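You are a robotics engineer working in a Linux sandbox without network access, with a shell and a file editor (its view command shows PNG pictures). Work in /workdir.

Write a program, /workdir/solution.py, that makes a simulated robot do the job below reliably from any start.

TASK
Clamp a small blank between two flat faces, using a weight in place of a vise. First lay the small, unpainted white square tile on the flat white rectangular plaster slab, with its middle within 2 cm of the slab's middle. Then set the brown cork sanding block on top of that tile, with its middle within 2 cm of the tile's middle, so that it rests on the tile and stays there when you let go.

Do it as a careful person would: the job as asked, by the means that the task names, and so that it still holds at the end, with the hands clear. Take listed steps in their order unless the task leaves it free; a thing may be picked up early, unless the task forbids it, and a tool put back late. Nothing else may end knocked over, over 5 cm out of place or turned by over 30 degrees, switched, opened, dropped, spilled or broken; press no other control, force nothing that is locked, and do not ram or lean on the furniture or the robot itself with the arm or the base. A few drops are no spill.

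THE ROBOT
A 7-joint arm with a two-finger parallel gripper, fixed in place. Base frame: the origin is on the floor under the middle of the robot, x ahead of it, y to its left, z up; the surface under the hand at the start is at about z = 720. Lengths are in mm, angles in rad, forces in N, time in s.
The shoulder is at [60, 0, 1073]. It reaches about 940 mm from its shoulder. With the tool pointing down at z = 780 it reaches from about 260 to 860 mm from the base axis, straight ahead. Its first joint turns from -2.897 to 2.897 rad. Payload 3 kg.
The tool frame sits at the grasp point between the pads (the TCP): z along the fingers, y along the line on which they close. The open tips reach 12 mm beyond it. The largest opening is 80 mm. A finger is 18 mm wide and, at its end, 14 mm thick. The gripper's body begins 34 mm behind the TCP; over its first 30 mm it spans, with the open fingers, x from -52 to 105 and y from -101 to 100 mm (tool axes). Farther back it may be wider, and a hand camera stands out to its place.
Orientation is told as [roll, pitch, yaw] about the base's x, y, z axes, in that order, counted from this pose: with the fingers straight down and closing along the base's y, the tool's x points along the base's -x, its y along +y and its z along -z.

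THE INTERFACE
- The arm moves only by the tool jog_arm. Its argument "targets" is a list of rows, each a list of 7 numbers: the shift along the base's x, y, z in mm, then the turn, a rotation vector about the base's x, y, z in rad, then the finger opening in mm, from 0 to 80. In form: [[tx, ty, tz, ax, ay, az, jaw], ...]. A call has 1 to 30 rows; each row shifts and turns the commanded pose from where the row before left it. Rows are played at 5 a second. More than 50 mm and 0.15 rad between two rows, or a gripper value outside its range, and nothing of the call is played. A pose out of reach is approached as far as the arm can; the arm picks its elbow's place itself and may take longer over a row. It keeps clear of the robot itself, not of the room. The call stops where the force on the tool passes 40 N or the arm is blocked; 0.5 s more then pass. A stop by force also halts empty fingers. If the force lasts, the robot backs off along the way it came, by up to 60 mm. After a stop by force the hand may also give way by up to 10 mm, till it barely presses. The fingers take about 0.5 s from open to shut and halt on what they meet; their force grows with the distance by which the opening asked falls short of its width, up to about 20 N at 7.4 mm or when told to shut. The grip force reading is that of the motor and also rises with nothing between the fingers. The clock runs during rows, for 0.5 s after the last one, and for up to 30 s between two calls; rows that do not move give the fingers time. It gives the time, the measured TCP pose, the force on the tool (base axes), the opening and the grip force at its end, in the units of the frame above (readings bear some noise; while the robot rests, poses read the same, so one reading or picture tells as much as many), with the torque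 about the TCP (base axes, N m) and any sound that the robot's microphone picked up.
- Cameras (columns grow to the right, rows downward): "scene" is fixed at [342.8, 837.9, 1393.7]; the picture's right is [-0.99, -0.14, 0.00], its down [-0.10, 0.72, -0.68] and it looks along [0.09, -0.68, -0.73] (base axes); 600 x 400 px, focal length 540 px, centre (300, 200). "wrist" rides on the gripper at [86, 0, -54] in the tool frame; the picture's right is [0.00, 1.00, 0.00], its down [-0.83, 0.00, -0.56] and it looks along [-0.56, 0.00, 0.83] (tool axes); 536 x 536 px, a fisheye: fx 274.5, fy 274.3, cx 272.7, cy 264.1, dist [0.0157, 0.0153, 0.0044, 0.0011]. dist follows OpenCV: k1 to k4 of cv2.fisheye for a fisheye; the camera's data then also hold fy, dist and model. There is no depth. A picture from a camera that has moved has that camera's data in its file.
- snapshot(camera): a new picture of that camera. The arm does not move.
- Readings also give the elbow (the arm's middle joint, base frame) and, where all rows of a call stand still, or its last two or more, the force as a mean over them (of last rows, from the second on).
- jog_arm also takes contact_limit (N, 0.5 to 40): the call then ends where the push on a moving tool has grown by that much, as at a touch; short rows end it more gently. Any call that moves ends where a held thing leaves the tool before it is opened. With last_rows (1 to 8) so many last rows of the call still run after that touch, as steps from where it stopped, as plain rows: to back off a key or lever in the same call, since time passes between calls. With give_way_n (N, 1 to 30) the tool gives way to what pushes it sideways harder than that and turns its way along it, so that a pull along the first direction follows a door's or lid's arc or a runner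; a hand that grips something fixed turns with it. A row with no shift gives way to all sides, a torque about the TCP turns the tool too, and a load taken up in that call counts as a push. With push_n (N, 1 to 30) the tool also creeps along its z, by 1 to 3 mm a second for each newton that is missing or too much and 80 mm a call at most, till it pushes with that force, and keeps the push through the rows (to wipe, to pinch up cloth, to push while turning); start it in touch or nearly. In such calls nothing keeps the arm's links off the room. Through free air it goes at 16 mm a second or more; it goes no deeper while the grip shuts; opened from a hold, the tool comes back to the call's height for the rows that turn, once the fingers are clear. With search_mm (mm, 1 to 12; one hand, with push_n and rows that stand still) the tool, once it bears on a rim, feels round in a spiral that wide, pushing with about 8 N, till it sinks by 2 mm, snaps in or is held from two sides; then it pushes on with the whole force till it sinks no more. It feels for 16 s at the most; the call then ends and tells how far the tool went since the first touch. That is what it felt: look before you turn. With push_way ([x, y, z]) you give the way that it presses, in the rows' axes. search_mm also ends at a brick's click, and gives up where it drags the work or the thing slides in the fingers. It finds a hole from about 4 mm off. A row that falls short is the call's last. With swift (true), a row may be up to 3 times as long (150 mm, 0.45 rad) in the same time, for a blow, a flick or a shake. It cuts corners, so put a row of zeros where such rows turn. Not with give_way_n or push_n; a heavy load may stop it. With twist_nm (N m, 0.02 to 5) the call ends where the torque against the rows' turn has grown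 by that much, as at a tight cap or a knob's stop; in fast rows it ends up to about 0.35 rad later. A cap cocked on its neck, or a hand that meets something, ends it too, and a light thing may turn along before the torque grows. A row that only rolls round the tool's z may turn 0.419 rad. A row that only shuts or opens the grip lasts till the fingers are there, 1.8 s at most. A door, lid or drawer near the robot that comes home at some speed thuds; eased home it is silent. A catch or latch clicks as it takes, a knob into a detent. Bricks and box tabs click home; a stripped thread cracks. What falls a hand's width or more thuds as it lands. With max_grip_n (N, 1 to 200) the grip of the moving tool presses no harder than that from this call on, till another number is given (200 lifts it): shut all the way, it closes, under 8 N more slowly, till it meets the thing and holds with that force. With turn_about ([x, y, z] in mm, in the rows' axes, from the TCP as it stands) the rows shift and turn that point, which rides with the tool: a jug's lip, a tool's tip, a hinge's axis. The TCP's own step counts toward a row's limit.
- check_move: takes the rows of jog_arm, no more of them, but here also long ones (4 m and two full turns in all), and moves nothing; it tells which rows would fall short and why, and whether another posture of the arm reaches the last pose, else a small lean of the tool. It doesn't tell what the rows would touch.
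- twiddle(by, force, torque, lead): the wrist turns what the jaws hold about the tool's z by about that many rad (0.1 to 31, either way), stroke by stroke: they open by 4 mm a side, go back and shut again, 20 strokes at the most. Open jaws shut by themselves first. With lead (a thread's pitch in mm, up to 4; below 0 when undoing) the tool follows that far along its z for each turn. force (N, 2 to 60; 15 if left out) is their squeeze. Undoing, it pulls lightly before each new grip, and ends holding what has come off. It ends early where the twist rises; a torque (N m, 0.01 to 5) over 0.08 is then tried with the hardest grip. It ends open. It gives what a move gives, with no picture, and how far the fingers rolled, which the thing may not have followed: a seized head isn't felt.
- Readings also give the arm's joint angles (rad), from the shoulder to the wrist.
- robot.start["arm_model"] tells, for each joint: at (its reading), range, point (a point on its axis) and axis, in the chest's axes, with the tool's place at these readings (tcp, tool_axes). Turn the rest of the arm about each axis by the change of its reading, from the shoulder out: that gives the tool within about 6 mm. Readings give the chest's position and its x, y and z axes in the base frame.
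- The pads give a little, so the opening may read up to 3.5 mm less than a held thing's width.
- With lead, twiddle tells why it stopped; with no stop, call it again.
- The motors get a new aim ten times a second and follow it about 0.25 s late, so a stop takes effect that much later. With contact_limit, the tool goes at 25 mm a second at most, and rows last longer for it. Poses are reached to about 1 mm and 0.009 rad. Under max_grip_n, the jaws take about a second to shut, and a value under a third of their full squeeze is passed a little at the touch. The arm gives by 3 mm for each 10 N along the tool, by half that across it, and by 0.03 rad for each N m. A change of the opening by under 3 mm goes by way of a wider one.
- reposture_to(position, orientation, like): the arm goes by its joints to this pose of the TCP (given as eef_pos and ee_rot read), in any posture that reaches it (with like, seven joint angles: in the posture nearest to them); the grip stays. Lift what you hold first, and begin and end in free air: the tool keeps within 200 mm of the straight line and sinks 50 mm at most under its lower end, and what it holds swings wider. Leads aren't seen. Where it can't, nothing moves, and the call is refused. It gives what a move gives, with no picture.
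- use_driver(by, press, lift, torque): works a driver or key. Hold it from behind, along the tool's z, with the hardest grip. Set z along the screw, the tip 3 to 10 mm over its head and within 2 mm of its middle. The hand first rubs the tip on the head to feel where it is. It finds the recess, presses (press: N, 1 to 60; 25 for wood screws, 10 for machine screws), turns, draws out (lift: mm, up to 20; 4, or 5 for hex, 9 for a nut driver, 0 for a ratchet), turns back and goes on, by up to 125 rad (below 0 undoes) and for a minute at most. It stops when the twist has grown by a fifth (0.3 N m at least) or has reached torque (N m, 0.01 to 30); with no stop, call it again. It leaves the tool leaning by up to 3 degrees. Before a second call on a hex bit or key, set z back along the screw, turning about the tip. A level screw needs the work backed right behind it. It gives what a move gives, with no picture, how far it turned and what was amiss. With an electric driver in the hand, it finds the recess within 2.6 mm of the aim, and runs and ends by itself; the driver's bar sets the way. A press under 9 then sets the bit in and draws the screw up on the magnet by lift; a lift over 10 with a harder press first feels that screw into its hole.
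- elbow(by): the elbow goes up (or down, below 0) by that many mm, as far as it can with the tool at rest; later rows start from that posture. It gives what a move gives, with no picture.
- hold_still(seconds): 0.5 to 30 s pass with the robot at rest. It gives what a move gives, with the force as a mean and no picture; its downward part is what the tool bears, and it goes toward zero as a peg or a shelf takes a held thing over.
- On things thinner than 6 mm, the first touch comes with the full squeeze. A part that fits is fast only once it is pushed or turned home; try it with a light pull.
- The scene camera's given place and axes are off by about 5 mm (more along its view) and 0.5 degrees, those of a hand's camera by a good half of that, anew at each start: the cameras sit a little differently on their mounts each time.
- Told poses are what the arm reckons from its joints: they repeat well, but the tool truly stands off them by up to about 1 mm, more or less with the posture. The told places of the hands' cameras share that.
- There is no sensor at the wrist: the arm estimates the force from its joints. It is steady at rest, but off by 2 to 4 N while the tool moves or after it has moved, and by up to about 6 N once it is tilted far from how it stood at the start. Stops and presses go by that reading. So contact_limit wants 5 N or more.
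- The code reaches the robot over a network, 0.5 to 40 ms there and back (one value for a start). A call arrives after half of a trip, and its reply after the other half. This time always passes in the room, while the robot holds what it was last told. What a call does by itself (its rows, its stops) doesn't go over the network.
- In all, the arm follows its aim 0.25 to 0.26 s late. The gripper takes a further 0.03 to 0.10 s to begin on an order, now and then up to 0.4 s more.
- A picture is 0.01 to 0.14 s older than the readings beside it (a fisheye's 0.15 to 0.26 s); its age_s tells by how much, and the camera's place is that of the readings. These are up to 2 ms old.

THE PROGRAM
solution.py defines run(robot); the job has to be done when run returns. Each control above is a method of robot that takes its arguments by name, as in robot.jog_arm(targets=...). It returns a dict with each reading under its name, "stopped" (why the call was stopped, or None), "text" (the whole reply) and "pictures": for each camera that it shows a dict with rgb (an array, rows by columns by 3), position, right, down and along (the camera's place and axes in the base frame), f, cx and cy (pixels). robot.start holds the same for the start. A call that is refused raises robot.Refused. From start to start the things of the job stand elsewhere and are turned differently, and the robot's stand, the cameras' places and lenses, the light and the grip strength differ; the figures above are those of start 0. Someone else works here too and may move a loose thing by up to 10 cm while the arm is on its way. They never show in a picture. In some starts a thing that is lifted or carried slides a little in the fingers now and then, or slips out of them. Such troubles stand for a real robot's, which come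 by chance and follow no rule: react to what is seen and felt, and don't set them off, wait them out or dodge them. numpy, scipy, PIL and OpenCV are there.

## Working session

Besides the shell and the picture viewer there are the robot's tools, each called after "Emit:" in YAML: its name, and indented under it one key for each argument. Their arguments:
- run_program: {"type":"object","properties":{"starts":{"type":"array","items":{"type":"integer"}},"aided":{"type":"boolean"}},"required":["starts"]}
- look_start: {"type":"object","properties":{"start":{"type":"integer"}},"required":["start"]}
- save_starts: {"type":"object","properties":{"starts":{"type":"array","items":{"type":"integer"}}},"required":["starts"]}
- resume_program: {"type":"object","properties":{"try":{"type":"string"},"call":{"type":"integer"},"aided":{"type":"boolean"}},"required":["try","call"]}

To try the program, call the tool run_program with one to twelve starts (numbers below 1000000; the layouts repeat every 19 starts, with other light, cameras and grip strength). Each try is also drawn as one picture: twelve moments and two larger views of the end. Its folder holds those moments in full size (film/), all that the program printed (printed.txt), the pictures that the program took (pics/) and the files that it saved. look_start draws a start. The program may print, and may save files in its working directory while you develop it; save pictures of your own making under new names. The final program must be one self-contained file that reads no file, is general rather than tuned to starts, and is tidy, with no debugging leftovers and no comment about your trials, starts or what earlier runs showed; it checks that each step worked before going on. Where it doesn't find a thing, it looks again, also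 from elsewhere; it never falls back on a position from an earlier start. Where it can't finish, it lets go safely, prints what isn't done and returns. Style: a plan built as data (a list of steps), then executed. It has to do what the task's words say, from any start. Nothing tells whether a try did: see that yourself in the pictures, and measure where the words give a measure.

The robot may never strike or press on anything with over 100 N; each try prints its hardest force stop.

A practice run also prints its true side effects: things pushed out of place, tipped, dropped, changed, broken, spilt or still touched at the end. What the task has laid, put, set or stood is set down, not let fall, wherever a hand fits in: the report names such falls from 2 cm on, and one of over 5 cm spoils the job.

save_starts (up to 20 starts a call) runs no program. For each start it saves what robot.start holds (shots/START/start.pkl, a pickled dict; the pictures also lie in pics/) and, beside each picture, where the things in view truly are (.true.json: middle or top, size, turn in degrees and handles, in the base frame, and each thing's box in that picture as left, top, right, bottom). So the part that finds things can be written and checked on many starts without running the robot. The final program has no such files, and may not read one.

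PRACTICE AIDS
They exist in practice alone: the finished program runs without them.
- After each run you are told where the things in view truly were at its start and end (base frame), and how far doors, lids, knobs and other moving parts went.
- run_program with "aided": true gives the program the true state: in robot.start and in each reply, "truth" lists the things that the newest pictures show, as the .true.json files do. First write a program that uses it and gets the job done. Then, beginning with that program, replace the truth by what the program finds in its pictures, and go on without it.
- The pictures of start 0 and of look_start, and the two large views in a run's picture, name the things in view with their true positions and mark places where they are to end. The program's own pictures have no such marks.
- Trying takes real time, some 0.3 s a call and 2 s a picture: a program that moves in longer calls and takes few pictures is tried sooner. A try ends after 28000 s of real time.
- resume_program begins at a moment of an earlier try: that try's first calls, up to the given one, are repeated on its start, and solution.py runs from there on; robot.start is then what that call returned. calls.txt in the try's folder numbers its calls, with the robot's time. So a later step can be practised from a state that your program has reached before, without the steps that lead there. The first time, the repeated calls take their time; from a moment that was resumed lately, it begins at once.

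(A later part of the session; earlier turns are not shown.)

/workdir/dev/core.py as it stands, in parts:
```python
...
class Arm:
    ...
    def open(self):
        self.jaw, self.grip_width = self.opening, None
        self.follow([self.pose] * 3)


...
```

```bash
cd /workdir && wc -l dev/core.py dev/tail.py && cat dev/core.py | head -520
```

```text
  845 dev/core.py
   57 dev/tail.py
  902 total
"""Clamp the tile between the plaster slab and the cork block.

The scene camera gives rough places. The wrist camera confirms and refines them by fitting
the outlines of the known boxes. Every step of PLAN checks its outcome; after a setback the
things are looked for again and the steps concerned are repeated.

Lengths are in mm, angles in rad. The hand's frame sits at the TCP, with z up along the
fingers, y along the closing line, and the wrist camera on its -x side.
"""
from contextlib import suppress
from dataclasses import dataclass
from functools import cached_property
from itertools import product
from typing import Callable

import cv2
import numpy as np
from scipy.spatial.transform import Rotation

UP = np.array([0.0, 0.0, 1.0])
BENCH_Z = 720.0
SHOULDER = np.array([60.0, 0.0, 1073.0])
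WORK_AREA = (np.array([400.0, 200.0]), 720.0)   # middle and half width of the square searched
NEARBY = 170.0          # half width of the square searched around a thing's last place
LOOK_Z = 850.0          # TCP height for a close look
SURVEY_Z = 980.0        # TCP height for a wide look
CLEAR_Z = 785.0         # what travels above this passes over the things on the bench
FINGERTIP = 12.0        # the tips reach this far below the TCP
SPINS = (-1.75, 3.35)   # the hand's yaw, counted from the arm's bearing, that the last joint allows
TOUCH_N = 6.0
MAX_SETBACKS = 12


class Setback(Exception):
    """A step did not work."""


class BaseAstray(Setback):
    """The thing that should bear the load is not where it ought to be."""


class NotFound(Setback):
    """A thing is nowhere to be seen, from any side."""


# ---------------------------------------------------------------- things and poses

@dataclass(frozen=True)
class Thing:
    """A box with rounded edges."""
    name: str
    size: tuple
    rounding: float
    cork: bool = False
    symmetry: float = np.pi     # the turn after which it looks the same
    grip_rise: float = 0.0      # height of the TCP above its middle in a grasp
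    opening: float = 80.0       # of the fingers around it

    @property
    def height(self):
        return self.size[2]


SLAB = Thing("slab", (130.0, 90.0, 14.0), 3.5)
TILE = Thing("tile", (29.0, 28.0, 14.0), 3.5, symmetry=np.pi / 2, grip_rise=8.0, opening=46.0)
BLOCK = Thing("block", (110.0, 62.0, 30.0), 3.0, cork=True, grip_rise=5.0)


@dataclass(frozen=True)
class Pose:
    """A place, and a turn counted from level."""
    at: np.ndarray
    turn: Rotation

    @staticmethod
    def of(at, yaw=0.0, roll=0.0, lean=0.0):
        return Pose(np.array(at, float), Rotation.from_euler("ZXY", [yaw, roll, lean]))

    @property
    def angles(self):
        return self.turn.as_euler("ZXY")

    @property
    def yaw(self):
        return self.angles[0]

    @property
    def tilt(self):
        return np.arccos(np.clip(self.turn.apply(UP)[2], -1.0, 1.0))

    def apply(self, points):
        return self.turn.apply(points) + self.at

    def shifted(self, by):
        return Pose(self.at + by, self.turn)

    def at_height(self, z):
        return self.shifted(UP * (z - self.at[2]))

    def inverse(self):
        return Pose(-self.turn.inv().apply(self.at), self.turn.inv())

    def __mul__(self, other):
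        return Pose(self.apply(other.at), self.turn * other.turn)


def wrap(angle, period=2 * np.pi):
    return (angle + period / 2) % period - period / 2


def gap(a, b):
    """Level distance between two poses."""
    return np.linalg.norm((a.at - b.at)[:2])


def box_corners(low, high):
    return np.array(list(product(*zip(low, high))), float)


def corners(thing, pose):
    half = np.array(thing.size) / 2
    return pose.apply(box_corners(-half, half))


def over(points, thing, pose, margin=0.0):
    """Which points lie over the thing's footprint, widened by a margin."""
    offsets = (points - pose.at) @ Pose.of(pose.at, pose.yaw).turn.as_matrix()
    return np.all(np.abs(offsets[..., :2]) < np.array(thing.size[:2]) / 2 + margin, axis=-1)


def settled(thing, pose):
    """A nearly level pose, made level at the nearest height at which things can rest."""
    if pose.tilt > 0.08:
        return pose
    heights = BENCH_Z + thing.height / 2 + np.array([0.0, SLAB.height, SLAB.height + TILE.height])
    return Pose.of([*pose.at[:2], heights[np.argmin(np.abs(heights - pose.at[2]))]], pose.yaw)


# ---------------------------------------------------------------- seeing

def sample(image, pixels):
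    pixels = pixels.astype(np.float32)
    return cv2.remap(image, pixels[..., 0], pixels[..., 1], cv2.INTER_LINEAR,
                     borderMode=cv2.BORDER_REPLICATE)


class View:
    """A picture with its camera model and a mask of the pixels that can be used."""

    def __init__(self, picture):
        self.picture = picture
        self.rgb = cv2.GaussianBlur(picture["rgb"].astype(np.float32), (0, 0), 0.6)
        self.eye = np.array(picture["position"], float)
        self.axes = np.array([picture[key] for key in ("right", "down", "along")], float)
        self.clear = np.zeros(self.rgb.shape[:2], np.float32)
        self.clear[3:-3, 3:-3] = 1.0
        self.on_wrist = picture.get("model") == "fisheye"
        if self.on_wrist:       # mask the lens's dark rim and the gripper's body
            rows, columns = np.indices(self.clear.shape)
            off_axis = np.hypot(columns - picture["cx"], rows - picture["cy"])
            self.clear[(off_axis > 1.05 * picture["f"]) | (rows > 0.8 * len(rows))] = 0.0

    def project(self, points):
        picture = self.picture
        local = (points - self.eye) @ self.axes.T
        across = np.maximum(np.hypot(local[..., 0], local[..., 1]), 1e-9)
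        if self.on_wrist:
            angle = np.arctan2(across, local[..., 2])
            radius = angle * np.polyval([*picture["dist"][::-1], 1.0], angle ** 2)
        else:
            radius = across / np.maximum(local[..., 2], 1e-3)
        focal = np.array([picture["f"], picture.get("fy", picture["f"])])
        centre = np.array([picture["cx"], picture["cy"]]) - 0.5
        return np.clip(local[..., :2] * (radius / across)[..., None] * focal + centre, -5000, 5000)

    def hide(self, points, margin):
        """Mask the convex body that these points span, and `margin` pixels around it."""
        shares = np.linspace(0, 1, 9)[:, None, None, None]
        dense = (points[:, None] * shares + points[None] * (1 - shares)).reshape(-1, 3)
        hull = cv2.convexHull(np.round(self.project(dense)).astype(np.int32))
        cv2.fillConvexPoly(self.clear, hull, 0.0)
        cv2.polylines(self.clear, [hull], True, 0.0, 2 * margin)

    def hide_fingers(self, hand, opening):
        for side in (-1, 1):
            tip = box_corners((-9, side * opening / 2, -FINGERTIP), (9, side * (opening / 2 + 14), 8))
            root = box_corners((-10, side * (opening / 2 + 10), 20), (10, side * (opening / 2 + 27), 36))
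            self.hide(hand.apply(np.vstack([tip, root])), 10)

    @cached_property
    def whiteness(self):
        return np.log(self.rgb.min(axis=2) + 20.0)

    @cached_property
    def brownness(self):
        red, blue = self.rgb[..., 0], self.rgb[..., 2]
        return np.clip(3.0 * (red - blue) / (red + blue + 12.0), -0.5, 1.2)

    def from_above(self, image, centre, half, step):
        """Resample an image onto the level square around centre: values, validity and places."""
        ticks = np.arange(-round(half / step), round(half / step) + 1) * step
        x, y = np.meshgrid(ticks + centre[0], ticks + centre[1])
        points = np.dstack([x, y, np.full_like(x, centre[2])])
        pixels = self.project(points)
        return sample(image, pixels), sample(self.clear, pixels) > 0.99, points


@dataclass(frozen=True)
class Sighting:
    pose: Pose
    support: float = 0.0    # share of the visible outline that lies on an edge in the picture
    visible: float = 0.0    # share of the outline that is in view
    contrast: float = 0.0   # typical strength of that edge

    @property
    def merit(self):
        return self.support * (1 + 0.2 * self.contrast)


# How far a fit may stray from its guess: shifts along, then turns about, the thing's own axes.
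LEVEL = (30.0, 30.0, 1.5, 0.005, 0.005, 0.5)
LOOSE = (30.0, 30.0, 20.0, 0.2, 0.2, 0.5)
PINCHED = (15.0, 5.0, 10.0, 0.02, 0.2, 0.02)


def rounded_corners(thing, levels):
    """Points on the rounded corners of the thing's bottom (level -1) and top (level 1)."""
    directions = np.array([d for d in product((0, 0.5, 1), repeat=3) if max(d) == 1])
    directions /= np.linalg.norm(directions, axis=1, keepdims=True)
    octant = np.array(thing.size) / 2 - thing.rounding * (1 - directions)
    return np.vstack([octant * signs for signs in product((-1, 1), (-1, 1), levels)])


def outline(view, points, pose, count=96):
    """The silhouette of a convex body: points in its own frame, their pixels and outward normals."""
    rays = Rotation.align_vectors([UP], [pose.at - view.eye])[0].apply(pose.apply(points) - view.eye)
    flat = (1000 * rays[:, :2] / np.maximum(rays[:, 2:], 1.0)).astype(np.float32)
    ring = points[cv2.convexHull(flat, returnPoints=False)[:, 0]]
    ring = np.vstack([ring, ring[:1]])
    pieces = np.linalg.norm(np.diff(view.project(pose.apply(ring)), axis=0), axis=1)
    length = np.r_[0, np.cumsum(pieces)]
    stations = (np.arange(count) + 0.5) / count * length[-1]
    rim = np.column_stack([np.interp(stations, length, axis) for axis in ring.T])
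    pixels = view.project(pose.apply(rim))
    tangent = np.roll(pixels, -1, axis=0) - np.roll(pixels, 1, axis=0)
    normal = tangent[:, ::-1] * [1, -1] / (np.linalg.norm(tangent, axis=1, keepdims=True) + 1e-9)
    return rim, pixels, normal * np.sign(np.sum(normal * (pixels - pixels.mean(axis=0))))


def edge_steps(view, thing, pixels, normal, span):
    """How sharply the thing's colour ends at each offset along each normal."""
    image = view.brownness if thing.cork else view.whiteness
    offsets = np.arange(-2 * round(span) - 4, 2 * round(span) + 5) / 2
    line = pixels[:, None] + offsets[:, None] * normal[:, None]
    tangent = normal[:, None, ::-1] * [1, -1]
    profile = np.mean([sample(image, line + k * tangent) for k in (-1, 0, 1)], axis=0)
    end = len(offsets) - 4
    steps = np.mean([profile[:, 4 - k:end - k] - profile[:, 4 + k:end + k] for k in range(1, 5)], axis=0)
    return offsets[4:end], steps, sample(view.clear, line).min(axis=1) > 0.99


def fit_outline(view, thing, points, guess, freedom, reach):
    """Pull an outline onto the edges within `reach` mm of it, by robust least squares."""
    def pose_at(change):
        return guess * Pose(change[:3], Rotation.from_rotvec(change[3:]))

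    stiffness = np.array(freedom) ** -2
    nudges = np.diag([0.1, 0.1, 0.1, 0.002, 0.002, 0.002])
    scale = view.picture["f"] / np.linalg.norm(guess.at - view.eye)
    change = np.zeros(6)
    for share in (1.0, 1.0, 0.7, 0.5, 0.35, 0.25, 0.15, 0.15):
        span = max(3.0, share * reach * scale)
        rim, pixels, normal = outline(view, points, pose_at(change))
        offsets, steps, in_view = edge_steps(view, thing, pixels, normal, span)
        if in_view.sum() < 10:
            return Sighting(guess)
        miss = offsets[np.argmax(steps * (1 - 0.3 * (offsets / offsets[-1]) ** 2), axis=1)]
        strength = steps.max(axis=1)
        trust = in_view * np.clip(strength / max(np.median(strength[in_view]), 0.02), 0, 1) ** 2
        moved = [(view.project(pose_at(change + nudge).apply(rim)) - pixels) / nudge.sum() for nudge in nudges]
        slope = np.sum(np.array(moved) * normal, axis=2).T
        update = np.zeros(6)
        for _ in range(4):
            weight = 0.25 * trust / (1 + (3 * (miss - slope @ update) / span) ** 2) ** 2
            update = np.linalg.solve(slope.T @ (slope * weight[:, None]) + np.diag(stiffness),
                                     slope.T @ (weight * miss) - stiffness * change)
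        change = change + update
    pose = pose_at(change)
    _, pixels, normal = outline(view, points, pose)
    offsets, steps, in_view = edge_steps(view, thing, pixels, normal, max(4.0, 4.0 * scale))
    if in_view.sum() < 10:
        return Sighting(guess)
    strength = steps[:, np.abs(offsets) <= max(1.0, 1.2 * scale)].max(axis=1)
    contrast = np.median(strength[in_view])
    on_edge = strength > np.maximum(0.6 * steps.max(axis=1), max(0.015, 0.2 * contrast))
    return Sighting(pose, on_edge[in_view].mean(), in_view.mean(), contrast)


def fit(view, thing, guess, freedom=LEVEL, reach=8.0):
    """Fit the thing near a guess. White sides can fade into shadow, so its top alone is tried too."""
    shapes = [(-1, 1)] if thing.cork else [(-1, 1), (1,)]
    fits = [fit_outline(view, thing, rounded_corners(thing, levels), guess, freedom, reach) for levels in shapes]
    return max(fits, key=lambda seen: seen.merit)


def patch(size, middle, yaw, step, radius):
    """Averaging kernel over a turned rectangle."""
    ticks = np.arange(-radius, radius + 1) * step
    x, y = np.meshgrid(ticks, ticks)
    along, across = x * np.cos(yaw) + y * np.sin(yaw), y * np.cos(yaw) - x * np.sin(yaw)
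    kernel = (np.abs(along - middle[0]) <= size[0] / 2) & (np.abs(across - middle[1]) <= size[1] / 2)
    return kernel.astype(np.float32) / kernel.sum()


def proposals(view, thing, middle, half, floor, slab):
    """Poses at which a patch of the thing's size and colour stands out from what is around it."""
    length, width, height = thing.size
    step, border, count = (2.0, 5.0, 8) if thing is TILE else (3.0, 8.0, 4)
    likeness = view.brownness if thing.cork else view.whiteness - 0.6 * np.abs(view.brownness)
    image, seen, points = view.from_above(likeness, [*middle, floor + height], half + length, step)
    if thing.cork:
        image = np.minimum(image, view.from_above(likeness, [*middle, floor], half + length, step)[0])
    if slab is not None:
        seen &= over(points, SLAB, slab, -4)
    if not seen.any():
        return []
    image = np.where(seen, image, np.percentile(image[seen], 25)).astype(np.float32)

    radius = int((np.hypot(length, width) / 2 + border) / step) + 2
    sides = [((6, width), (k * (length / 2 + border), 0)) for k in (-1, 1)]
    sides += [((length, 6), (0, k * (width / 2 + border))) for k in (-1, 1)]
    yaws = np.arange(0, thing.symmetry, np.pi / 16)
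    scores = []
    for yaw in yaws:
        inner = patch((length - 4, width - 4), (0, 0), yaw, step, radius)
        inside = cv2.filter2D(image, -1, inner)
        spread = np.sqrt(np.maximum(cv2.filter2D(image ** 2, -1, inner) - inside ** 2, 0))
        around = np.sort([cv2.filter2D(image, -1, patch(*side, yaw, step, radius)) for side in sides], axis=0)
        scores.append(inside - 0.7 * spread - np.tensordot([0.1, 0.1, 0.4, 0.4], around, 1))
    score, best_yaw = np.max(scores, axis=0), yaws[np.argmax(scores, axis=0)]

    places = points[..., :2]
    x, y = np.moveaxis(places - SHOULDER[:2], 2, 0)
    workable = (np.hypot(x, y) > 200) & (np.hypot(x, y) < 930) & (np.abs(np.arctan2(y, x)) < 1.85)
    score[~(seen & workable) | (np.abs(places - middle).max(axis=2) > half)] = -np.inf
    found = []
    while len(found) < count and score.max() > -0.1:
        cell = np.unravel_index(score.argmax(), score.shape)
        found.append(Pose.of([*places[cell], floor + height / 2], best_yaw[cell]))
        score[np.linalg.norm(places - places[cell], axis=2) < 0.7 * width] = -np.inf
    return found


def surface_matches(view, thing, pose):
    """Whether the top face is speckled brown for cork, or plain and colourless for plaster."""
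    length, width, height = thing.size
    x, y = np.meshgrid(np.linspace(-0.36, 0.36, 32) * length, np.linspace(-0.33, 0.33, 20) * width)
    grid = np.column_stack([x.ravel(), y.ravel(), np.full(x.size, height / 2)])
    pixels = view.project(pose.apply(grid)).reshape(*x.shape, 2)
    seen = sample(view.clear, pixels) > 0.99
    if seen.mean() < 0.2:
        return False
    brownness = np.median(sample(view.brownness, pixels)[seen])
    grey = np.log(sample(view.rgb, pixels).mean(axis=2) + 10)
    grain = np.abs(grey - cv2.GaussianBlur(grey, (0, 0), 2))[seen]
    if thing.cork:
        return brownness > 0.45 and np.median(grain) > 0.013
    return abs(brownness) < 0.33 and np.percentile(grain, 25) < 0.012


def detect(view, thing, middle, half, floor=BENCH_Z, freedom=LEVEL, slab=None):
    """Sightings of the thing on the level `floor` around `middle`; with `slab`, only those on it."""
    fits = [fit(view, thing, guess, freedom, thing.size[1] / 4)
            for guess in proposals(view, thing, middle, half, floor, slab)]
    return [seen for seen in fits
            if seen.support > 0.65 and seen.visible > 0.55 and seen.contrast > (0.28 if slab is None else 0.04)
            and surface_matches(view, thing, seen.pose)]


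def clutter_around(view, thing, pose):
    """Places around the thing with strong edges, which betray its neighbours, weighted by area."""
    step = 1.5
    colours, seen, points = view.from_above(np.log(view.rgb + 20), [*pose.at[:2], BENCH_Z + 14], 150, step)
    slopes = [cv2.Sobel(colours, -1, dx, 1 - dx) / 8 for dx in (0, 1)]
    weight = np.clip((np.hypot(*slopes).max(axis=2) - 0.04) / 0.06, 0, 1)
    keep = seen & (weight > 0) & ~over(points, thing, pose, 8)
    return points[keep], weight[keep] * step ** 2


# ---------------------------------------------------------------- moving

def polar(pose):
    """Radius, bearing, height, spin, roll and lean, about the shoulder."""
    x, y = (pose.at - SHOULDER)[:2]
    yaw, roll, lean = pose.angles
    bearing = np.arctan2(y, x)
    spin = wrap(yaw - bearing - np.pi / 4) + np.pi / 4
    return np.array([np.hypot(x, y), bearing, pose.at[2], spin, roll, lean])


def from_polar(radius, bearing, z, spin, roll=0.0, lean=0.0):
    x, y = SHOULDER[:2] + radius * np.array([np.cos(bearing), np.sin(bearing)])
    return Pose.of([x, y, z], bearing + spin, roll, lean)


def stretch(hand):
    """Distance from the shoulder to the wrist joint, which sits 207 mm up the hand and 88 mm aside."""
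    axis = hand.turn.apply(UP)
    flange = hand.at + 207.0 * axis - SHOULDER
    along = flange @ axis
    return np.hypot(np.linalg.norm(flange - along * axis) - 88.0, along)


def strain(hand):
    """0 for a comfortable pose of the hand, more near the arm's limits, infinite beyond them."""
    span = stretch(hand)
    if not (225 < span < 712 and SPINS[0] < polar(hand)[3] < SPINS[1]):
        return np.inf
    return (max(span - 685, 250 - span, 0) / 20) ** 2


def drawn_in(radius, rest, limit):
    """The polar pose, brought toward the shoulder until the arm stretches no further than the limit."""
    for _ in range(3):
        radius -= max(stretch(from_polar(radius, *rest)) - limit, 0.0)
    return from_polar(radius, *rest)


class Arm:
    """The robot's moves, given as poses of the hand."""

    def __init__(self, robot):
        self.robot = robot
        self.reading = robot.start
        self.opening = self.jaw = 80.0      # the opening between grips, and the one asked for now
        self.grip_width = None      # set while something is held

    @property
    def pose(self):
        return Pose(np.array(self.reading["eef_pos"], float), Rotation.from_euler("xyz", self.reading["ee_rot"]))

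    @property
    def width(self):
        return self.reading["width"]

    def follow(self, poses, **options):
        """Go through the poses; False if stopped on the way. Losing the load is a setback."""
        rows = [[*(b.at - a.at), *(b.turn * a.turn.inv()).as_rotvec(), self.jaw]
                for a, b in zip([self.pose, *poses], poses)]
        for first in range(0, len(rows), 30):
            self.reading = self.robot.jog_arm(targets=np.array(rows[first:first + 30]).tolist(), **options)
            if self.grip_width is not None and self.width < self.grip_width - 8:
                self.grip_width = None
                raise Setback("it slipped out of the fingers")
            if self.reading["stopped"]:
                return False
        return True

    def move(self, goal):
        """Go smoothly through free air, along an arc about the shoulder."""
        start, end = polar(self.pose), polar(goal)
        change = end - start
        way = np.linalg.norm(change[:3] * [1, max(start[0], end[0]), 1])
        turn = abs(change[1] + change[3]) + np.linalg.norm(change[4:])
        count = int(np.ceil(max(way / 22, turn / 0.085))) + 1
        shares = (1 - np.cos(np.pi * np.arange(1, count + 1) / count)) / 2
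        limit = max(700.0, stretch(self.pose), stretch(goal))
        arrived = self.follow([drawn_in(radius, rest, limit) for radius, *rest in start + np.outer(shares, change)])
        if not arrived or np.linalg.norm(self.pose.at - goal.at) > 6:
            raise Setback(f"the arm did not get there ({self.reading['stopped'] or 'out of reach'})")

    def rise(self, z):
        if self.pose.at[2] < z - 2:
            self.move(self.pose.at_height(z))

    def lower(self, goal, pace):
        """Go straight down, `pace` mm a row; True on meeting something before the goal.

        The force estimate is noisy, so a stop counts only when it comes twice at one height.
        """
        last_stop = np.inf
        for _ in range(6):
            z = self.pose.at[2]
            count = max(1, int(np.ceil((z - goal.at[2]) / pace)))
            heights = np.linspace(z, goal.at[2], count + 1)[1:]
            if self.follow([goal.at_height(height) for height in heights], contact_limit=TOUCH_N):
                return False
            if last_stop - self.pose.at[2] < 1.5:
                break
            last_stop = self.pose.at[2]
        return True

    def close(self):
        self.jaw = 0.0
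        self.follow([self.pose] * 3)
        self.grip_width = self.width

    def open(self):
        self.jaw, self.grip_width = self.opening, None
        self.follow([self.pose] * 3)


# ---------------------------------------------------------------- choosing grasps

def carry_height(thing, held, hand):
    """TCP height at which the held thing and the fingers pass over everything on the bench."""
    hang = hand.at[2] - corners(thing, hand * held)[:, 2].min()
    return CLEAR_Z + max(hang, FINGERTIP)


def lookout(thing, held, hand):
    """Beside a placing pose, with the camera above the spot and the held thing out of its way."""
    beside = hand.shifted(Pose.of(np.zeros(3), hand.yaw).apply([62.0, 0.0, 0.0]))
    return beside.at_height(carry_height(thing, held, hand) + 8)


@dataclass(frozen=True)
class Site:
    """A spot on which to set a thing, and the clutter around it."""
    pose: Pose
```

```bash
cd /workdir && sed -n '521,1200p' dev/core.py
```

```text
    clutter: tuple

    def best_placing(self, thing, held, spin):
        """Cost and hand pose for setting the held thing down level, square to the site where possible."""
        points, weights = self.clutter
        options = []
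        for yaw in np.arange(24) * np.pi / 12:
            hand = Pose.of(self.pose.at + UP * thing.height / 2, self.pose.yaw + yaw) * held.inverse()
            cost = strain(hand)
            if np.isfinite(cost):
                beside = lookout(thing, held, hand)
                overflown = weights @ over(points, thing, beside * held, 12)
                askew = abs(wrap(yaw, thing.symmetry)) > 0.01
                cost += strain(beside) + min(overflown / 150, 1.5) + 1.2 * askew + 0.3 * abs(polar(hand)[3] - spin)
            options.append((cost, hand))
        return min(options, key=lambda option: option[0])


def crowding(thing, grasp, clutter):
    """How much clutter lies where the open fingers, or the low side of a leaning hand, would be."""
    points, weights = clutter
    x, y, _ = ((points - grasp.at) @ Pose.of(grasp.at, grasp.yaw).turn.as_matrix()).T
    fingers = np.clip((22 - np.abs(x)) / 10, 0, 1) * np.clip((thing.opening / 2 + 38 - np.abs(y)) / 20, 0, 1)
    lean = grasp.angles[2]
    body = (x * lean > 0) & (-110 < x) & (x < 65) & (np.abs(y) < 40)
    return weights @ (fingers / 40 + body * abs(lean) / 100)


def best_grasp(thing, pose, clutter, site, spin, tried):
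    """The grasp that best suits the thing's neighbours and the arm's reach, here and at the site."""
    yaws = pose.yaw + np.arange(0, 2 * np.pi - 0.1, thing.symmetry)
    rolls = (0.0, -0.15, 0.15) if thing is BLOCK else (0.0,)
    best_cost, best = np.inf, None
    for roll, lean, yaw in product(rolls, sorted(np.arange(-5, 6) * 0.06, key=abs), yaws):
        grasp = Pose.of(pose.at + UP * (thing.grip_rise + 40 * abs(roll)), yaw, roll, lean)
        repeats = sum(gap(grasp, old) < 15 and abs(wrap(yaw - old.yaw)) < 0.3 for old in tried)
        cost = (strain(grasp) + strain(grasp.at_height(LOOK_Z)) + crowding(thing, grasp, clutter) + 2.0 * repeats
                + (8 if lean > 0 else 14) * abs(lean) + 30 * abs(roll) + 0.1 * abs(polar(grasp)[3] - spin))
        if cost < best_cost:
            held = grasp.inverse() * Pose.of(pose.at, yaw, roll)
            cost += site.best_placing(thing, held, polar(grasp)[3])[0]
        if cost < best_cost:
            best_cost, best = cost, grasp
    if best is None:
        raise Setback(f"no grasp of the {thing.name} is within reach")
    return best


# ---------------------------------------------------------------- the job

class Job:
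    """The steps, and what is known about the things."""

    def __init__(self, robot):
        self.robot = robot
        self.arm = Arm(robot)
        self.known = {}         # the latest pose of each thing that has been seen from close by
        self.clutter = {}       # what stood around each thing when it was last found
        self.home = {}          # the site from which each thing was first taken
        self.tried = []         # grasps attempted since the last one that held
        self.load = None        # the thing in the fingers
        self.held = None        # its pose in the hand's frame

    # Looking

    def snapshot(self, camera):
        return View(self.robot.snapshot(camera=camera)["pictures"][camera])

    def look(self):
        """A wrist picture. A held block is measured in it, since it may have slid, and then masked."""
        view = self.snapshot("wrist")
        if self.load is BLOCK:
            self.measure_held(view)
        if self.load is not None:
            view.hide(corners(self.load, self.arm.pose * self.held), 6)
        view.hide_fingers(self.arm.pose, self.arm.width)
        return view

    def measure_held(self, view):
        hand = self.arm.pose
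        fits = [fit(view, self.load, hand * self.held * Pose.of([0, 0, 0], lean=lean), PINCHED, reach=12.0)
                for lean in (0.0, -0.2, 0.2)]
        seen = max(fits, key=lambda seen: seen.support)
        if seen.support < 0.65 or seen.visible < 0.4:
            raise Setback(f"the {self.load.name} does not sit properly in the fingers")
        self.held = hand.inverse() * seen.pose

    def sightings(self, view, thing, middle, half):
        """Sightings on whichever level the thing can lie, the most convincing first."""
        slab = self.known.get(SLAB)
        if thing is BLOCK and view.on_wrist:
            found = [seen for floor in (BENCH_Z, BENCH_Z + SLAB.height + TILE.height)
                     for seen in detect(view, BLOCK, middle, half, floor, LOOSE)]
        elif thing is TILE:
            found = [seen for seen in detect(view, TILE, middle, half) if not over(seen.pose.at, SLAB, slab)]
            found += detect(view, TILE, slab.at[:2], SLAB.size[0] / 2, BENCH_Z + SLAB.height, slab=slab)
        else:
            found = detect(view, thing, middle, half)
        return sorted(found, key=lambda seen: -seen.merit * (1 + seen.visible))

    def slab_unmoved(self, view):
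        seen = fit(view, SLAB, self.known[SLAB])
        return seen.support > 0.7 and seen.contrast > 0.15 and gap(seen.pose, self.known[SLAB]) < 8

    def spot(self, view, thing, near):
        """The thing's pose if this close view clearly shows it around `near`, else None."""
        if thing is TILE and not self.slab_unmoved(view):
            self.spot(view, SLAB, self.known[SLAB])
        for seen in self.sightings(view, thing, near.at[:2], NEARBY):
            if seen.support > 0.78 or thing.cork:
                self.known[thing] = seen.pose
                return seen.pose
        return None

    def hover(self, place, z=LOOK_Z, turn=0.0):
        """Bring the upright hand over a place, as far as it reaches, turned toward mid-range by `turn`."""
        self.arm.rise(LOOK_Z)
        radius, bearing = polar(place)[:2]
        spin = np.clip(polar(self.arm.pose)[3], *SPINS)
        spin -= turn * np.sign(spin - np.mean(SPINS))
        self.arm.move(from_polar(np.clip(radius, 350, 760), bearing, z, spin))

    def leads(self, thing):
        """Places where the thing may be: the likeliest one, then what other viewpoints show."""
        def best(view):
            return [seen.pose for seen in self.sightings(view, thing, *WORK_AREA)[:2]]

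        first = [self.known[thing]] if thing in self.known else best(View(self.robot.start["pictures"]["scene"]))
        yield from first
        for vantage in first[:1] + [from_polar(560, bearing, 0, 0) for bearing in (0.5, -0.3, 1.3)]:
            self.hover(vantage, SURVEY_Z)
            yield from best(self.look())
            yield from best(self.snapshot("scene"))

    def find(self, thing):
        """Follow the leads until a look from right above confirms one."""
        for number, place in enumerate(self.leads(thing)):
            for turn in (1.2 if number else 0.0, 0.0, 0.0):
                self.hover(place, turn=turn)
                view = self.look()
                pose = self.spot(view, thing, place)
                if pose is None:
                    break
                if gap(pose, place) < 45:
                    self.clutter[thing] = clutter_around(view, thing, pose)
                    return
                place = pose
        raise NotFound(f"the {thing.name} is nowhere to be seen")

    def site_on(self, base):
        """The middle of the base's top, turned like the slab."""
        z = BENCH_Z + SLAB.height + (TILE.height if base is TILE else 0.0)
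        return Site(Pose.of([*self.known[base].at[:2], z], self.known[SLAB].yaw), self.clutter[SLAB])

    # Handling

    def approach(self, thing, base):
        """Hover over the thing, ready for a grasp that also suits its base; returns that grasp."""
        self.find(thing)
        pose = settled(thing, self.known[thing])
        spin = polar(self.arm.pose)[3]
        grasp = best_grasp(thing, pose, self.clutter[thing], self.site_on(base), spin, self.tried)
        self.tried.append(grasp)
        self.arm.opening = self.arm.jaw = thing.opening
        self.arm.move(grasp.at_height(LOOK_Z - 10))
        fresh = self.spot(self.look(), thing, pose)
        if fresh is None:
            raise Setback(f"the {thing.name} is no longer in view")
        turn = wrap(fresh.yaw - pose.yaw, thing.symmetry)
        if gap(fresh, pose) > 14 or abs(turn) > 0.15:
            raise Setback(f"the {thing.name} is no longer where it was")
        return Pose(grasp.at + (fresh.at - pose.at) * [1, 1, 0], Rotation.from_rotvec(UP * turn) * grasp.turn)

    def pick(self, thing, base):
        """Grip the thing by its sides, make sure of the grip, and lift it."""
        grasp = self.approach(thing, base)
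        pose = settled(thing, self.known[thing])
        self.arm.move(grasp.at_height(max(CLEAR_Z + 5, grasp.at[2] + 35)))
        if self.arm.lower(grasp, pace=3.0):
            if self.arm.pose.at[2] > grasp.at[2] + 13:
                raise Setback(f"the fingers met something on the way down to the {thing.name}")
            self.arm.move(self.arm.pose.shifted(UP * 1.5))
        self.arm.close()
        if abs(self.arm.width - thing.size[1]) > 4.5:
            raise Setback(f"the fingers closed to {self.arm.width:.0f} mm, not on the {thing.name}'s sides")
        self.load = thing
        self.held = self.arm.pose.inverse() * Pose.of(pose.at, *grasp.angles[:2])
        try:
            self.look()
            if abs(self.held.at[0]) > 15:
                raise Setback(f"the {thing.name} is gripped too far from its middle")
        except Setback:
            self.load = None
            raise
        self.tried.clear()
        self.home.setdefault(thing, Site(pose.at_height(BENCH_Z), self.clutter[thing]))
        self.arm.rise(carry_height(thing, self.held, self.arm.pose))

    def placing(self, site):
        cost, hand = site.best_placing(self.load, self.held, polar(self.arm.pose)[3])
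        if not np.isfinite(cost):
            raise Setback(f"the place for the {self.load.name} is out of reach with this grasp")
        return hand

    def carry(self, goal):
        self.arm.rise(min(goal.at[2], carry_height(self.load, self.held, self.arm.pose)))
        self.arm.move(goal)

    def aim(self, thing, base):
        """Carry the thing to where its base is in view; returns the hand's pose for setting it down."""
        for _ in range(4):
            expected = self.known[base]
            hand = self.placing(self.site_on(base))
            self.carry(lookout(thing, self.held, hand))
            if self.spot(self.look(), base, expected) is None:
                self.carry(self.arm.pose.at_height(LOOK_Z + 20))
                if self.spot(self.look(), base, expected) is None:
                    raise BaseAstray(f"the {base.name} is no longer in view")
            if base is TILE and gap(self.known[TILE], self.known[SLAB]) > 16:
                raise BaseAstray("the tile is no longer in the middle of the slab")
            if gap(self.known[base], expected) < 15:
                target = self.site_on(base).pose.at + UP * thing.height / 2
                return Pose.of(target, (hand * self.held).yaw) * self.held.inverse()
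        raise BaseAstray(f"the {base.name} does not stay in one place")

    def seated(self, base):
        """Whether the held thing stands level on the middle of its base, and the slab is still there."""
        view = self.look()
        pose = self.arm.pose * self.held
        return self.slab_unmoved(view) and gap(pose, self.known[base]) < 4 and pose.tilt < 0.05

    def place(self, thing, base):
        """Set the held thing down on the middle of its base, and let go once it is borne."""
        for _ in range(4):
            hand = self.aim(thing, base)
            self.arm.move(hand.at_height(min(self.arm.pose.at[2], carry_height(thing, self.held, hand))))
            self.arm.move(hand.shifted(UP * 20))
            if self.arm.lower(hand.shifted(-UP * 10), pace=1.5) and self.seated(base):
                self.let_go()
                return
        raise Setback(f"the {thing.name} found no seat on the {base.name}")

    def let_go(self):
        if self.load is not None:
            self.known[self.load] = self.arm.pose * self.held
        self.load = None
        self.arm.open()
        self.arm.rise(LOOK_Z)

    def check(self, thing, base):
        """See that the thing rests, by itself, level on the middle of its base."""
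        self.robot.hold_still(seconds=1.0)
        if base is SLAB:
            self.find(SLAB)
        self.find(thing)
        pose, top = self.known[thing], self.site_on(base).pose
        offset, lift = gap(pose, top), pose.at[2] - thing.height / 2 - top.at[2]
        if offset > 12 or abs(lift) > 7 or pose.tilt > 0.08:
            raise Setback(f"the {thing.name} does not rest on the middle of the {base.name}")
        print(f"The {thing.name} rests on the {base.name}, {offset:.0f} mm from its middle.")

    # Recovering

    def put_back(self):
        hand = self.placing(self.home[self.load])
        self.carry(hand.at_height(carry_height(self.load, self.held, hand)))
        self.arm.lower(hand.shifted(-UP * 10), pace=2.0)

    def put_down_here(self):
        self.arm.lower(self.arm.pose.at_height(BENCH_Z + FINGERTIP), pace=2.0)

    def free_hand(self):
        """Set down what is held, where it came from if possible; open the fingers and lift them clear."""
        for set_down in (self.put_back, self.put_down_here):
            if self.load is not None and self.arm.grip_width is not None:
                with suppress(Setback, self.robot.Refused):
                    set_down()
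                    break
        with suppress(Setback, self.robot.Refused):
            self.let_go()


@dataclass(frozen=True)
class Step:
    title: str
    action: Callable
    things: tuple       # the thing handled, and its base if it has one


PLAN = [
    Step("find the slab", Job.find, (SLAB,)),
    Step("pick up the tile", Job.pick, (TILE, SLAB)),
    Step("lay the tile on the slab", Job.place, (TILE, SLAB)),
    Step("check the tile", Job.check, (TILE, SLAB)),
    Step("pick up the block", Job.pick, (BLOCK, TILE)),
    Step("set the block on the tile", Job.place, (BLOCK, TILE)),
    Step("check the block", Job.check, (BLOCK, TILE)),
]


def resume_at(step, trouble):
    """The last step that looks at the base if that went astray, else the first for the step's thing."""
    def steps_for(thing):
        return [index for index, other in enumerate(PLAN) if other.things[0] is thing]

    return steps_for(step.things[1])[-1] if isinstance(trouble, BaseAstray) else steps_for(step.things[0])[0]


def run(robot):
    job = Job(robot)
    index, patience = 0, MAX_SETBACKS
    while index < len(PLAN) and patience > 0:
        step = PLAN[index]
        try:
            step.action(job, *step.things)
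            index += 1
        except (Setback, robot.Refused) as trouble:
            print(f"Could not {step.title}: {trouble}.")
            patience -= 5 if isinstance(trouble, NotFound) else 1
            job.free_hand()
            index = resume_at(step, trouble)
    if index < len(PLAN):
        print("Not done: " + "; ".join(step.title for step in PLAN[index:]) + ".")
    else:
        print("Done: the tile is clamped between the slab and the block.")
```

```bash
cd /workdir && cat dev/tail.py dev/lib.py dev/t4.py dev/t3.py dev/show.py; ls runs
```

```text
# ---- development logging only
import pickle as _pk, sys as _sys
_run = run
_NM={'blank tile':'tile','plaster plaque':'slab','sanding block':'block'}
class _Proxy:
    def __init__(s,r): s.r=r; s.start=r.start; s.Refused=r.Refused; s.log=[]; s.n=0; s.truth={}; s.note(r.start)
    def note(s,o):
        for t in o.get('truth',[]) or []:
            if t['name'] in _NM: s.truth[_NM[t['name']]]=t
    def __getattr__(s,k):
        def f(**kw):
            o=getattr(s.r,k)(**kw); s.n+=1; s.note(o)
            fr=_sys._getframe(1); st=[]
            while fr and fr.f_code.co_name!='run': st.append(fr.f_code.co_name); fr=fr.f_back
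            st='/'.join(st[::-1])
            if k=='snapshot':
                j=_JOB[0]
                s.log.append(dict(n=s.n,where=st,cam=kw['camera'],pic=o['pictures'][kw['camera']],truth=o.get('truth'),reading={a:b for a,b in j.arm.reading.items() if a not in('pictures','truth')},
                    holding=j.load.name if j.load else None,held=None if j.held is None else (j.held.at,j.held.turn.as_rotvec()),known={t.name:(p.at,p.turn.as_rotvec()) for t,p in j.known.items()}))
                print(f'  #{s.n} snap {kw["camera"]} {st}')
            elif k=='jog_arm':
                print(f'  #{s.n} t{o["t"]} {st} rows{len(kw["targets"])} {o["eef_pos"]} {o["ee_rot"]} w{o["width"]} F{o["force"]} q4,6,7 {[o["joint angles"][i] for i in (3,5,6)]}', ('STOP '+str(o['stopped'])[:90]) if o['stopped'] else '', [l for l in o['text'].split('\n') if 'sound' in l or 'hear' in l] or '')
            return o
        return f
_JOB=[]; _P=[]
_init=Job.__init__
def _i(self,r): _init(self,r); _JOB[:]=[self]
Job.__init__=_i
def _err(name,p):
    t=_P[0].truth.get(name)
    if not t: return ''
    return f' err {np.round(p.at-t["centre"],1)} {np.degrees(wrap(p.yaw-np.radians(t["yaw"]),np.pi/2)):.1f} truetilt {t["tilt"]}'
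_sight=Job.sightings
def _s(self,view,thing,*a):
    f=_sight(self,view,thing,*a)
    print(f'    see {thing.name}:',' | '.join(f'{np.round(x.pose.at,1)} y{np.degrees(x.pose.yaw):.0f} t{np.degrees(x.pose.tilt):.1f} s{x.support:.2f} v{x.visible:.2f} c{x.contrast:.2f}'+(_err(thing.name,x.pose) if i==0 else '') for i,x in enumerate(f[:3])))
    return f
Job.sightings=_s
_fit=fit
def fit(view,thing,guess,*a,**k):
    x=_fit(view,thing,guess,*a,**k)
    who=_sys._getframe(1).f_code.co_name
    if who not in('detect','<listcomp>'):
        h=_JOB[0].arm.pose.inverse()*x.pose
        print(f'    fit {who} {thing.name}: moved {np.round(x.pose.at-guess.at,1)} inhand {np.round(h.at,1)} {np.round(np.degrees(h.angles),1)} s{x.support:.2f} v{x.visible:.2f} c{x.contrast:.2f}'+_err(thing.name,x.pose))
    return x
_bg=best_grasp
def best_grasp(thing,pose,clutter,site,spin,tried):
    g=_bg(thing,pose,clutter,site,spin,tried)
    print(f'    grasp {thing.name} polar {np.round(polar(g),2)} stretch {stretch(g):.0f} crowd',[round(float(crowding(thing,Pose.of(g.at,g.yaw+k*np.pi/2,0,g.angles[2]),clutter)),2) for k in range(4)])
    return g
def run(robot):
    p=_Proxy(robot); _P[:]=[p]
    try: _run(p)
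    finally: _pk.dump(p.log,open('log.pkl','wb'))
import sys,pickle,glob; sys.path.insert(0,'dev')
from core import *
import core
NM={'blank tile':TILE,'plaster plaque':SLAB,'sanding block':BLOCK}
BY={t.name:t for t in NM.values()}
def load(r): return {e['n']:e for e in pickle.load(open(f'runs/{r}/log.pkl','rb'))}
def hand(e): return Pose(np.array(e['reading']['eef_pos']),Rotation.from_euler('xyz',e['reading']['ee_rot']))
def P(t): return Pose(np.array(t[0]),Rotation.from_rotvec(t[1]))
def truth(e): return {NM[t['name']]:Pose.of(t['centre'],np.radians(t['yaw'])) for t in (e['truth'] or []) if t['name'] in NM}
def view(e,hide=True):
    v=View(e['pic'])
    if e['cam']=='wrist':
        v.hide_fingers(hand(e),e['reading']['width'])
        if hide and e['holding']: v.hide(corners(BY[e['holding']],hand(e)*P(e['held'])),8)
    return v
def surf(view,thing,pose):
    length, width, height = thing.size
    x, y = np.meshgrid(np.linspace(-0.36, 0.36, 32) * length, np.linspace(-0.33, 0.33, 20) * width)
    grid = np.column_stack([x.ravel(), y.ravel(), np.full(x.size, height / 2)])
    pixels = view.project(pose.apply(grid)).reshape(*x.shape, 2)
    seen = sample(view.clear, pixels) > 0.99
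    if seen.sum()<5: return (0,0,0,0)
    grey = np.log(sample(view.rgb, pixels).mean(axis=2) + 10)
    g=np.abs(grey - cv2.GaussianBlur(grey, (0, 0), 2))[seen]
    return np.round([np.median(sample(view.brownness, pixels)[seen]),np.median(g),np.percentile(g,25),np.median(grey[seen])],3)
import sys; sys.path.insert(0,'dev')
from lib import *
from multiprocessing import Pool
class R: start={}
def one(a):
    r,n=a; e=load(r)[n]; T=truth(e); out=[]
    if e['cam']!='wrist': return out
    v=view(e); j=Job(R); j.known={BY[k]:P(p) for k,p in e['known'].items()}
    if SLAB in T: j.known[SLAB]=T[SLAB]
    if SLAB not in j.known: return out
    H=hand(e)
    for th in (TILE,SLAB,BLOCK):
        if e['holding']==th.name: continue
        S=j.sightings(v,th,H.at[:2],NEARBY)
        near=th in T and gap(T[th],H)<90 and H.at[2]>790
        good=[x for x in S if th in T and gap(x.pose,T[th])<8]; bad=[x for x in S if not(th in T and gap(x.pose,T[th])<8)]
        f=lambda x:f'{np.round(x.pose.at)} s{x.support:.2f} v{x.visible:.2f} c{x.contrast:.2f}'
        if near and (not good or good[0].support<0.9): out.append(f'{r} #{n} {e["where"]} {th.name} WEAK '+(f(good[0]) if good else f'none true {T[th].at}'))
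        if bad and bad[0].support>0.72 and (not good or S[0] is bad[0]): out.append(f'{r} #{n} {e["where"]} {th.name} FALSE '+f(bad[0])+f' hand {H.at}')
    return out
if __name__=='__main__':
    jobs=[(r.split('/')[1],n) for g in sys.argv[1:] for r in sorted(glob.glob('runs/'+g)) for n in load(r.split('/')[1])]
    cv2.setNumThreads(1)
    with Pool(2) as p:
        for o in p.imap(one,jobs):
            for l in o: print(l)
    print(len(jobs))
import sys; sys.path.insert(0,'dev')
from lib import *
from dataclasses import replace
def draw(v,th,pose,levels,size=520):
    rim,pix,nrm=outline(v,rounded_corners(th,levels),pose)
    c=(pix.max(0)+pix.min(0))/2; h=int((pix.max(0)-pix.min(0)).max()*0.62); c=np.round(c).astype(int); k=size/(2*h)
    im=cv2.getRectSubPix(np.ascontiguousarray(v.picture['rgb']),(2*h,2*h),(float(c[0]-0.5),float(c[1]-0.5)))
    im=cv2.resize(im,(size,size),interpolation=cv2.INTER_CUBIC)[:,:,::-1].copy()
    ok=sample(v.clear,pix[None])[0]>0.99
    for q,o in zip(pix,ok): cv2.circle(im,tuple(((q-c+h+0.5)*k).astype(int)),2,(0,0,255) if o else (255,0,0),-1)
    return im
if __name__=='__main__':
    L=load('003_start1'); e=L[78]; v=view(e,False); H=hand(e)
    for r in (1.5,3,4.5,6,8):
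        th=replace(BLOCK,rounding=r)
        x=fit(v,th,H*Pose.of([0,0,-5]),PINCHED,12); h=H.inverse()*x.pose
        print(r,np.round(h.at,1),np.round(np.degrees(h.angles),1),x.support)
    x=fit(v,BLOCK,H*Pose.of([0,0,-5]),PINCHED,12)
    ims=[draw(v,BLOCK,x.pose,(-1,1))]
    for n in (10,21):
        e=L[n]; v=view(e); x=fit(v,TILE,truth(e)[TILE]); ims.append(draw(v,TILE,x.pose,(1,)))
        for r in (2,3,4,5,6):
            th=replace(TILE,rounding=r)
            print(n,r,[(np.round(y.pose.at-truth(e)[TILE].at,1),round(y.support,2)) for y in [fit_outline(v,th,rounded_corners(th,l),truth(e)[TILE],LEVEL,7) for l in ((1,),(-1,1))]])
    cv2.imwrite('dev/a.png',np.hstack(ims))
import sys,pickle,cv2,numpy as np
# show.py out cols scale run:n,n,n ...
out,cols,sc=sys.argv[1],int(sys.argv[2]),float(sys.argv[3]); ims=[]
for a in sys.argv[4:]:
    r,ns=a.split(':'); L=pickle.load(open(f'runs/{r}/log.pkl','rb'))
    sel=[e for e in L if (str(e['n']) in ns.split(',') or (not ns[0].isdigit() and ns in e['where']))]
    for e in sel:
        im=cv2.resize(np.ascontiguousarray(e['pic']['rgb'][:,:,::-1]),None,fx=sc,fy=sc,interpolation=cv2.INTER_AREA)
        cv2.putText(im,f"{r[4:]} #{e['n']}",(5,18),0,0.55,(0,255,255),2); ims.append(im)
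h=max(i.shape[0] for i in ims); w=max(i.shape[1] for i in ims)
ims=[cv2.copyMakeBorder(i,0,h-i.shape[0],0,w-i.shape[1],0) for i in ims]
while len(ims)%cols: ims.append(ims[0]*0)
cv2.imwrite(out,np.vstack([np.hstack(ims[i:i+cols]) for i in range(0,len(ims),cols)]))
002_start0
003_start1
003_start15
003_start6
```

```bash
cd /workdir && cat dev/core.py dev/tail.py > solution.py && python -c "import ast;ast.parse(open('solution.py').read())"
```

```text
(no output)
```

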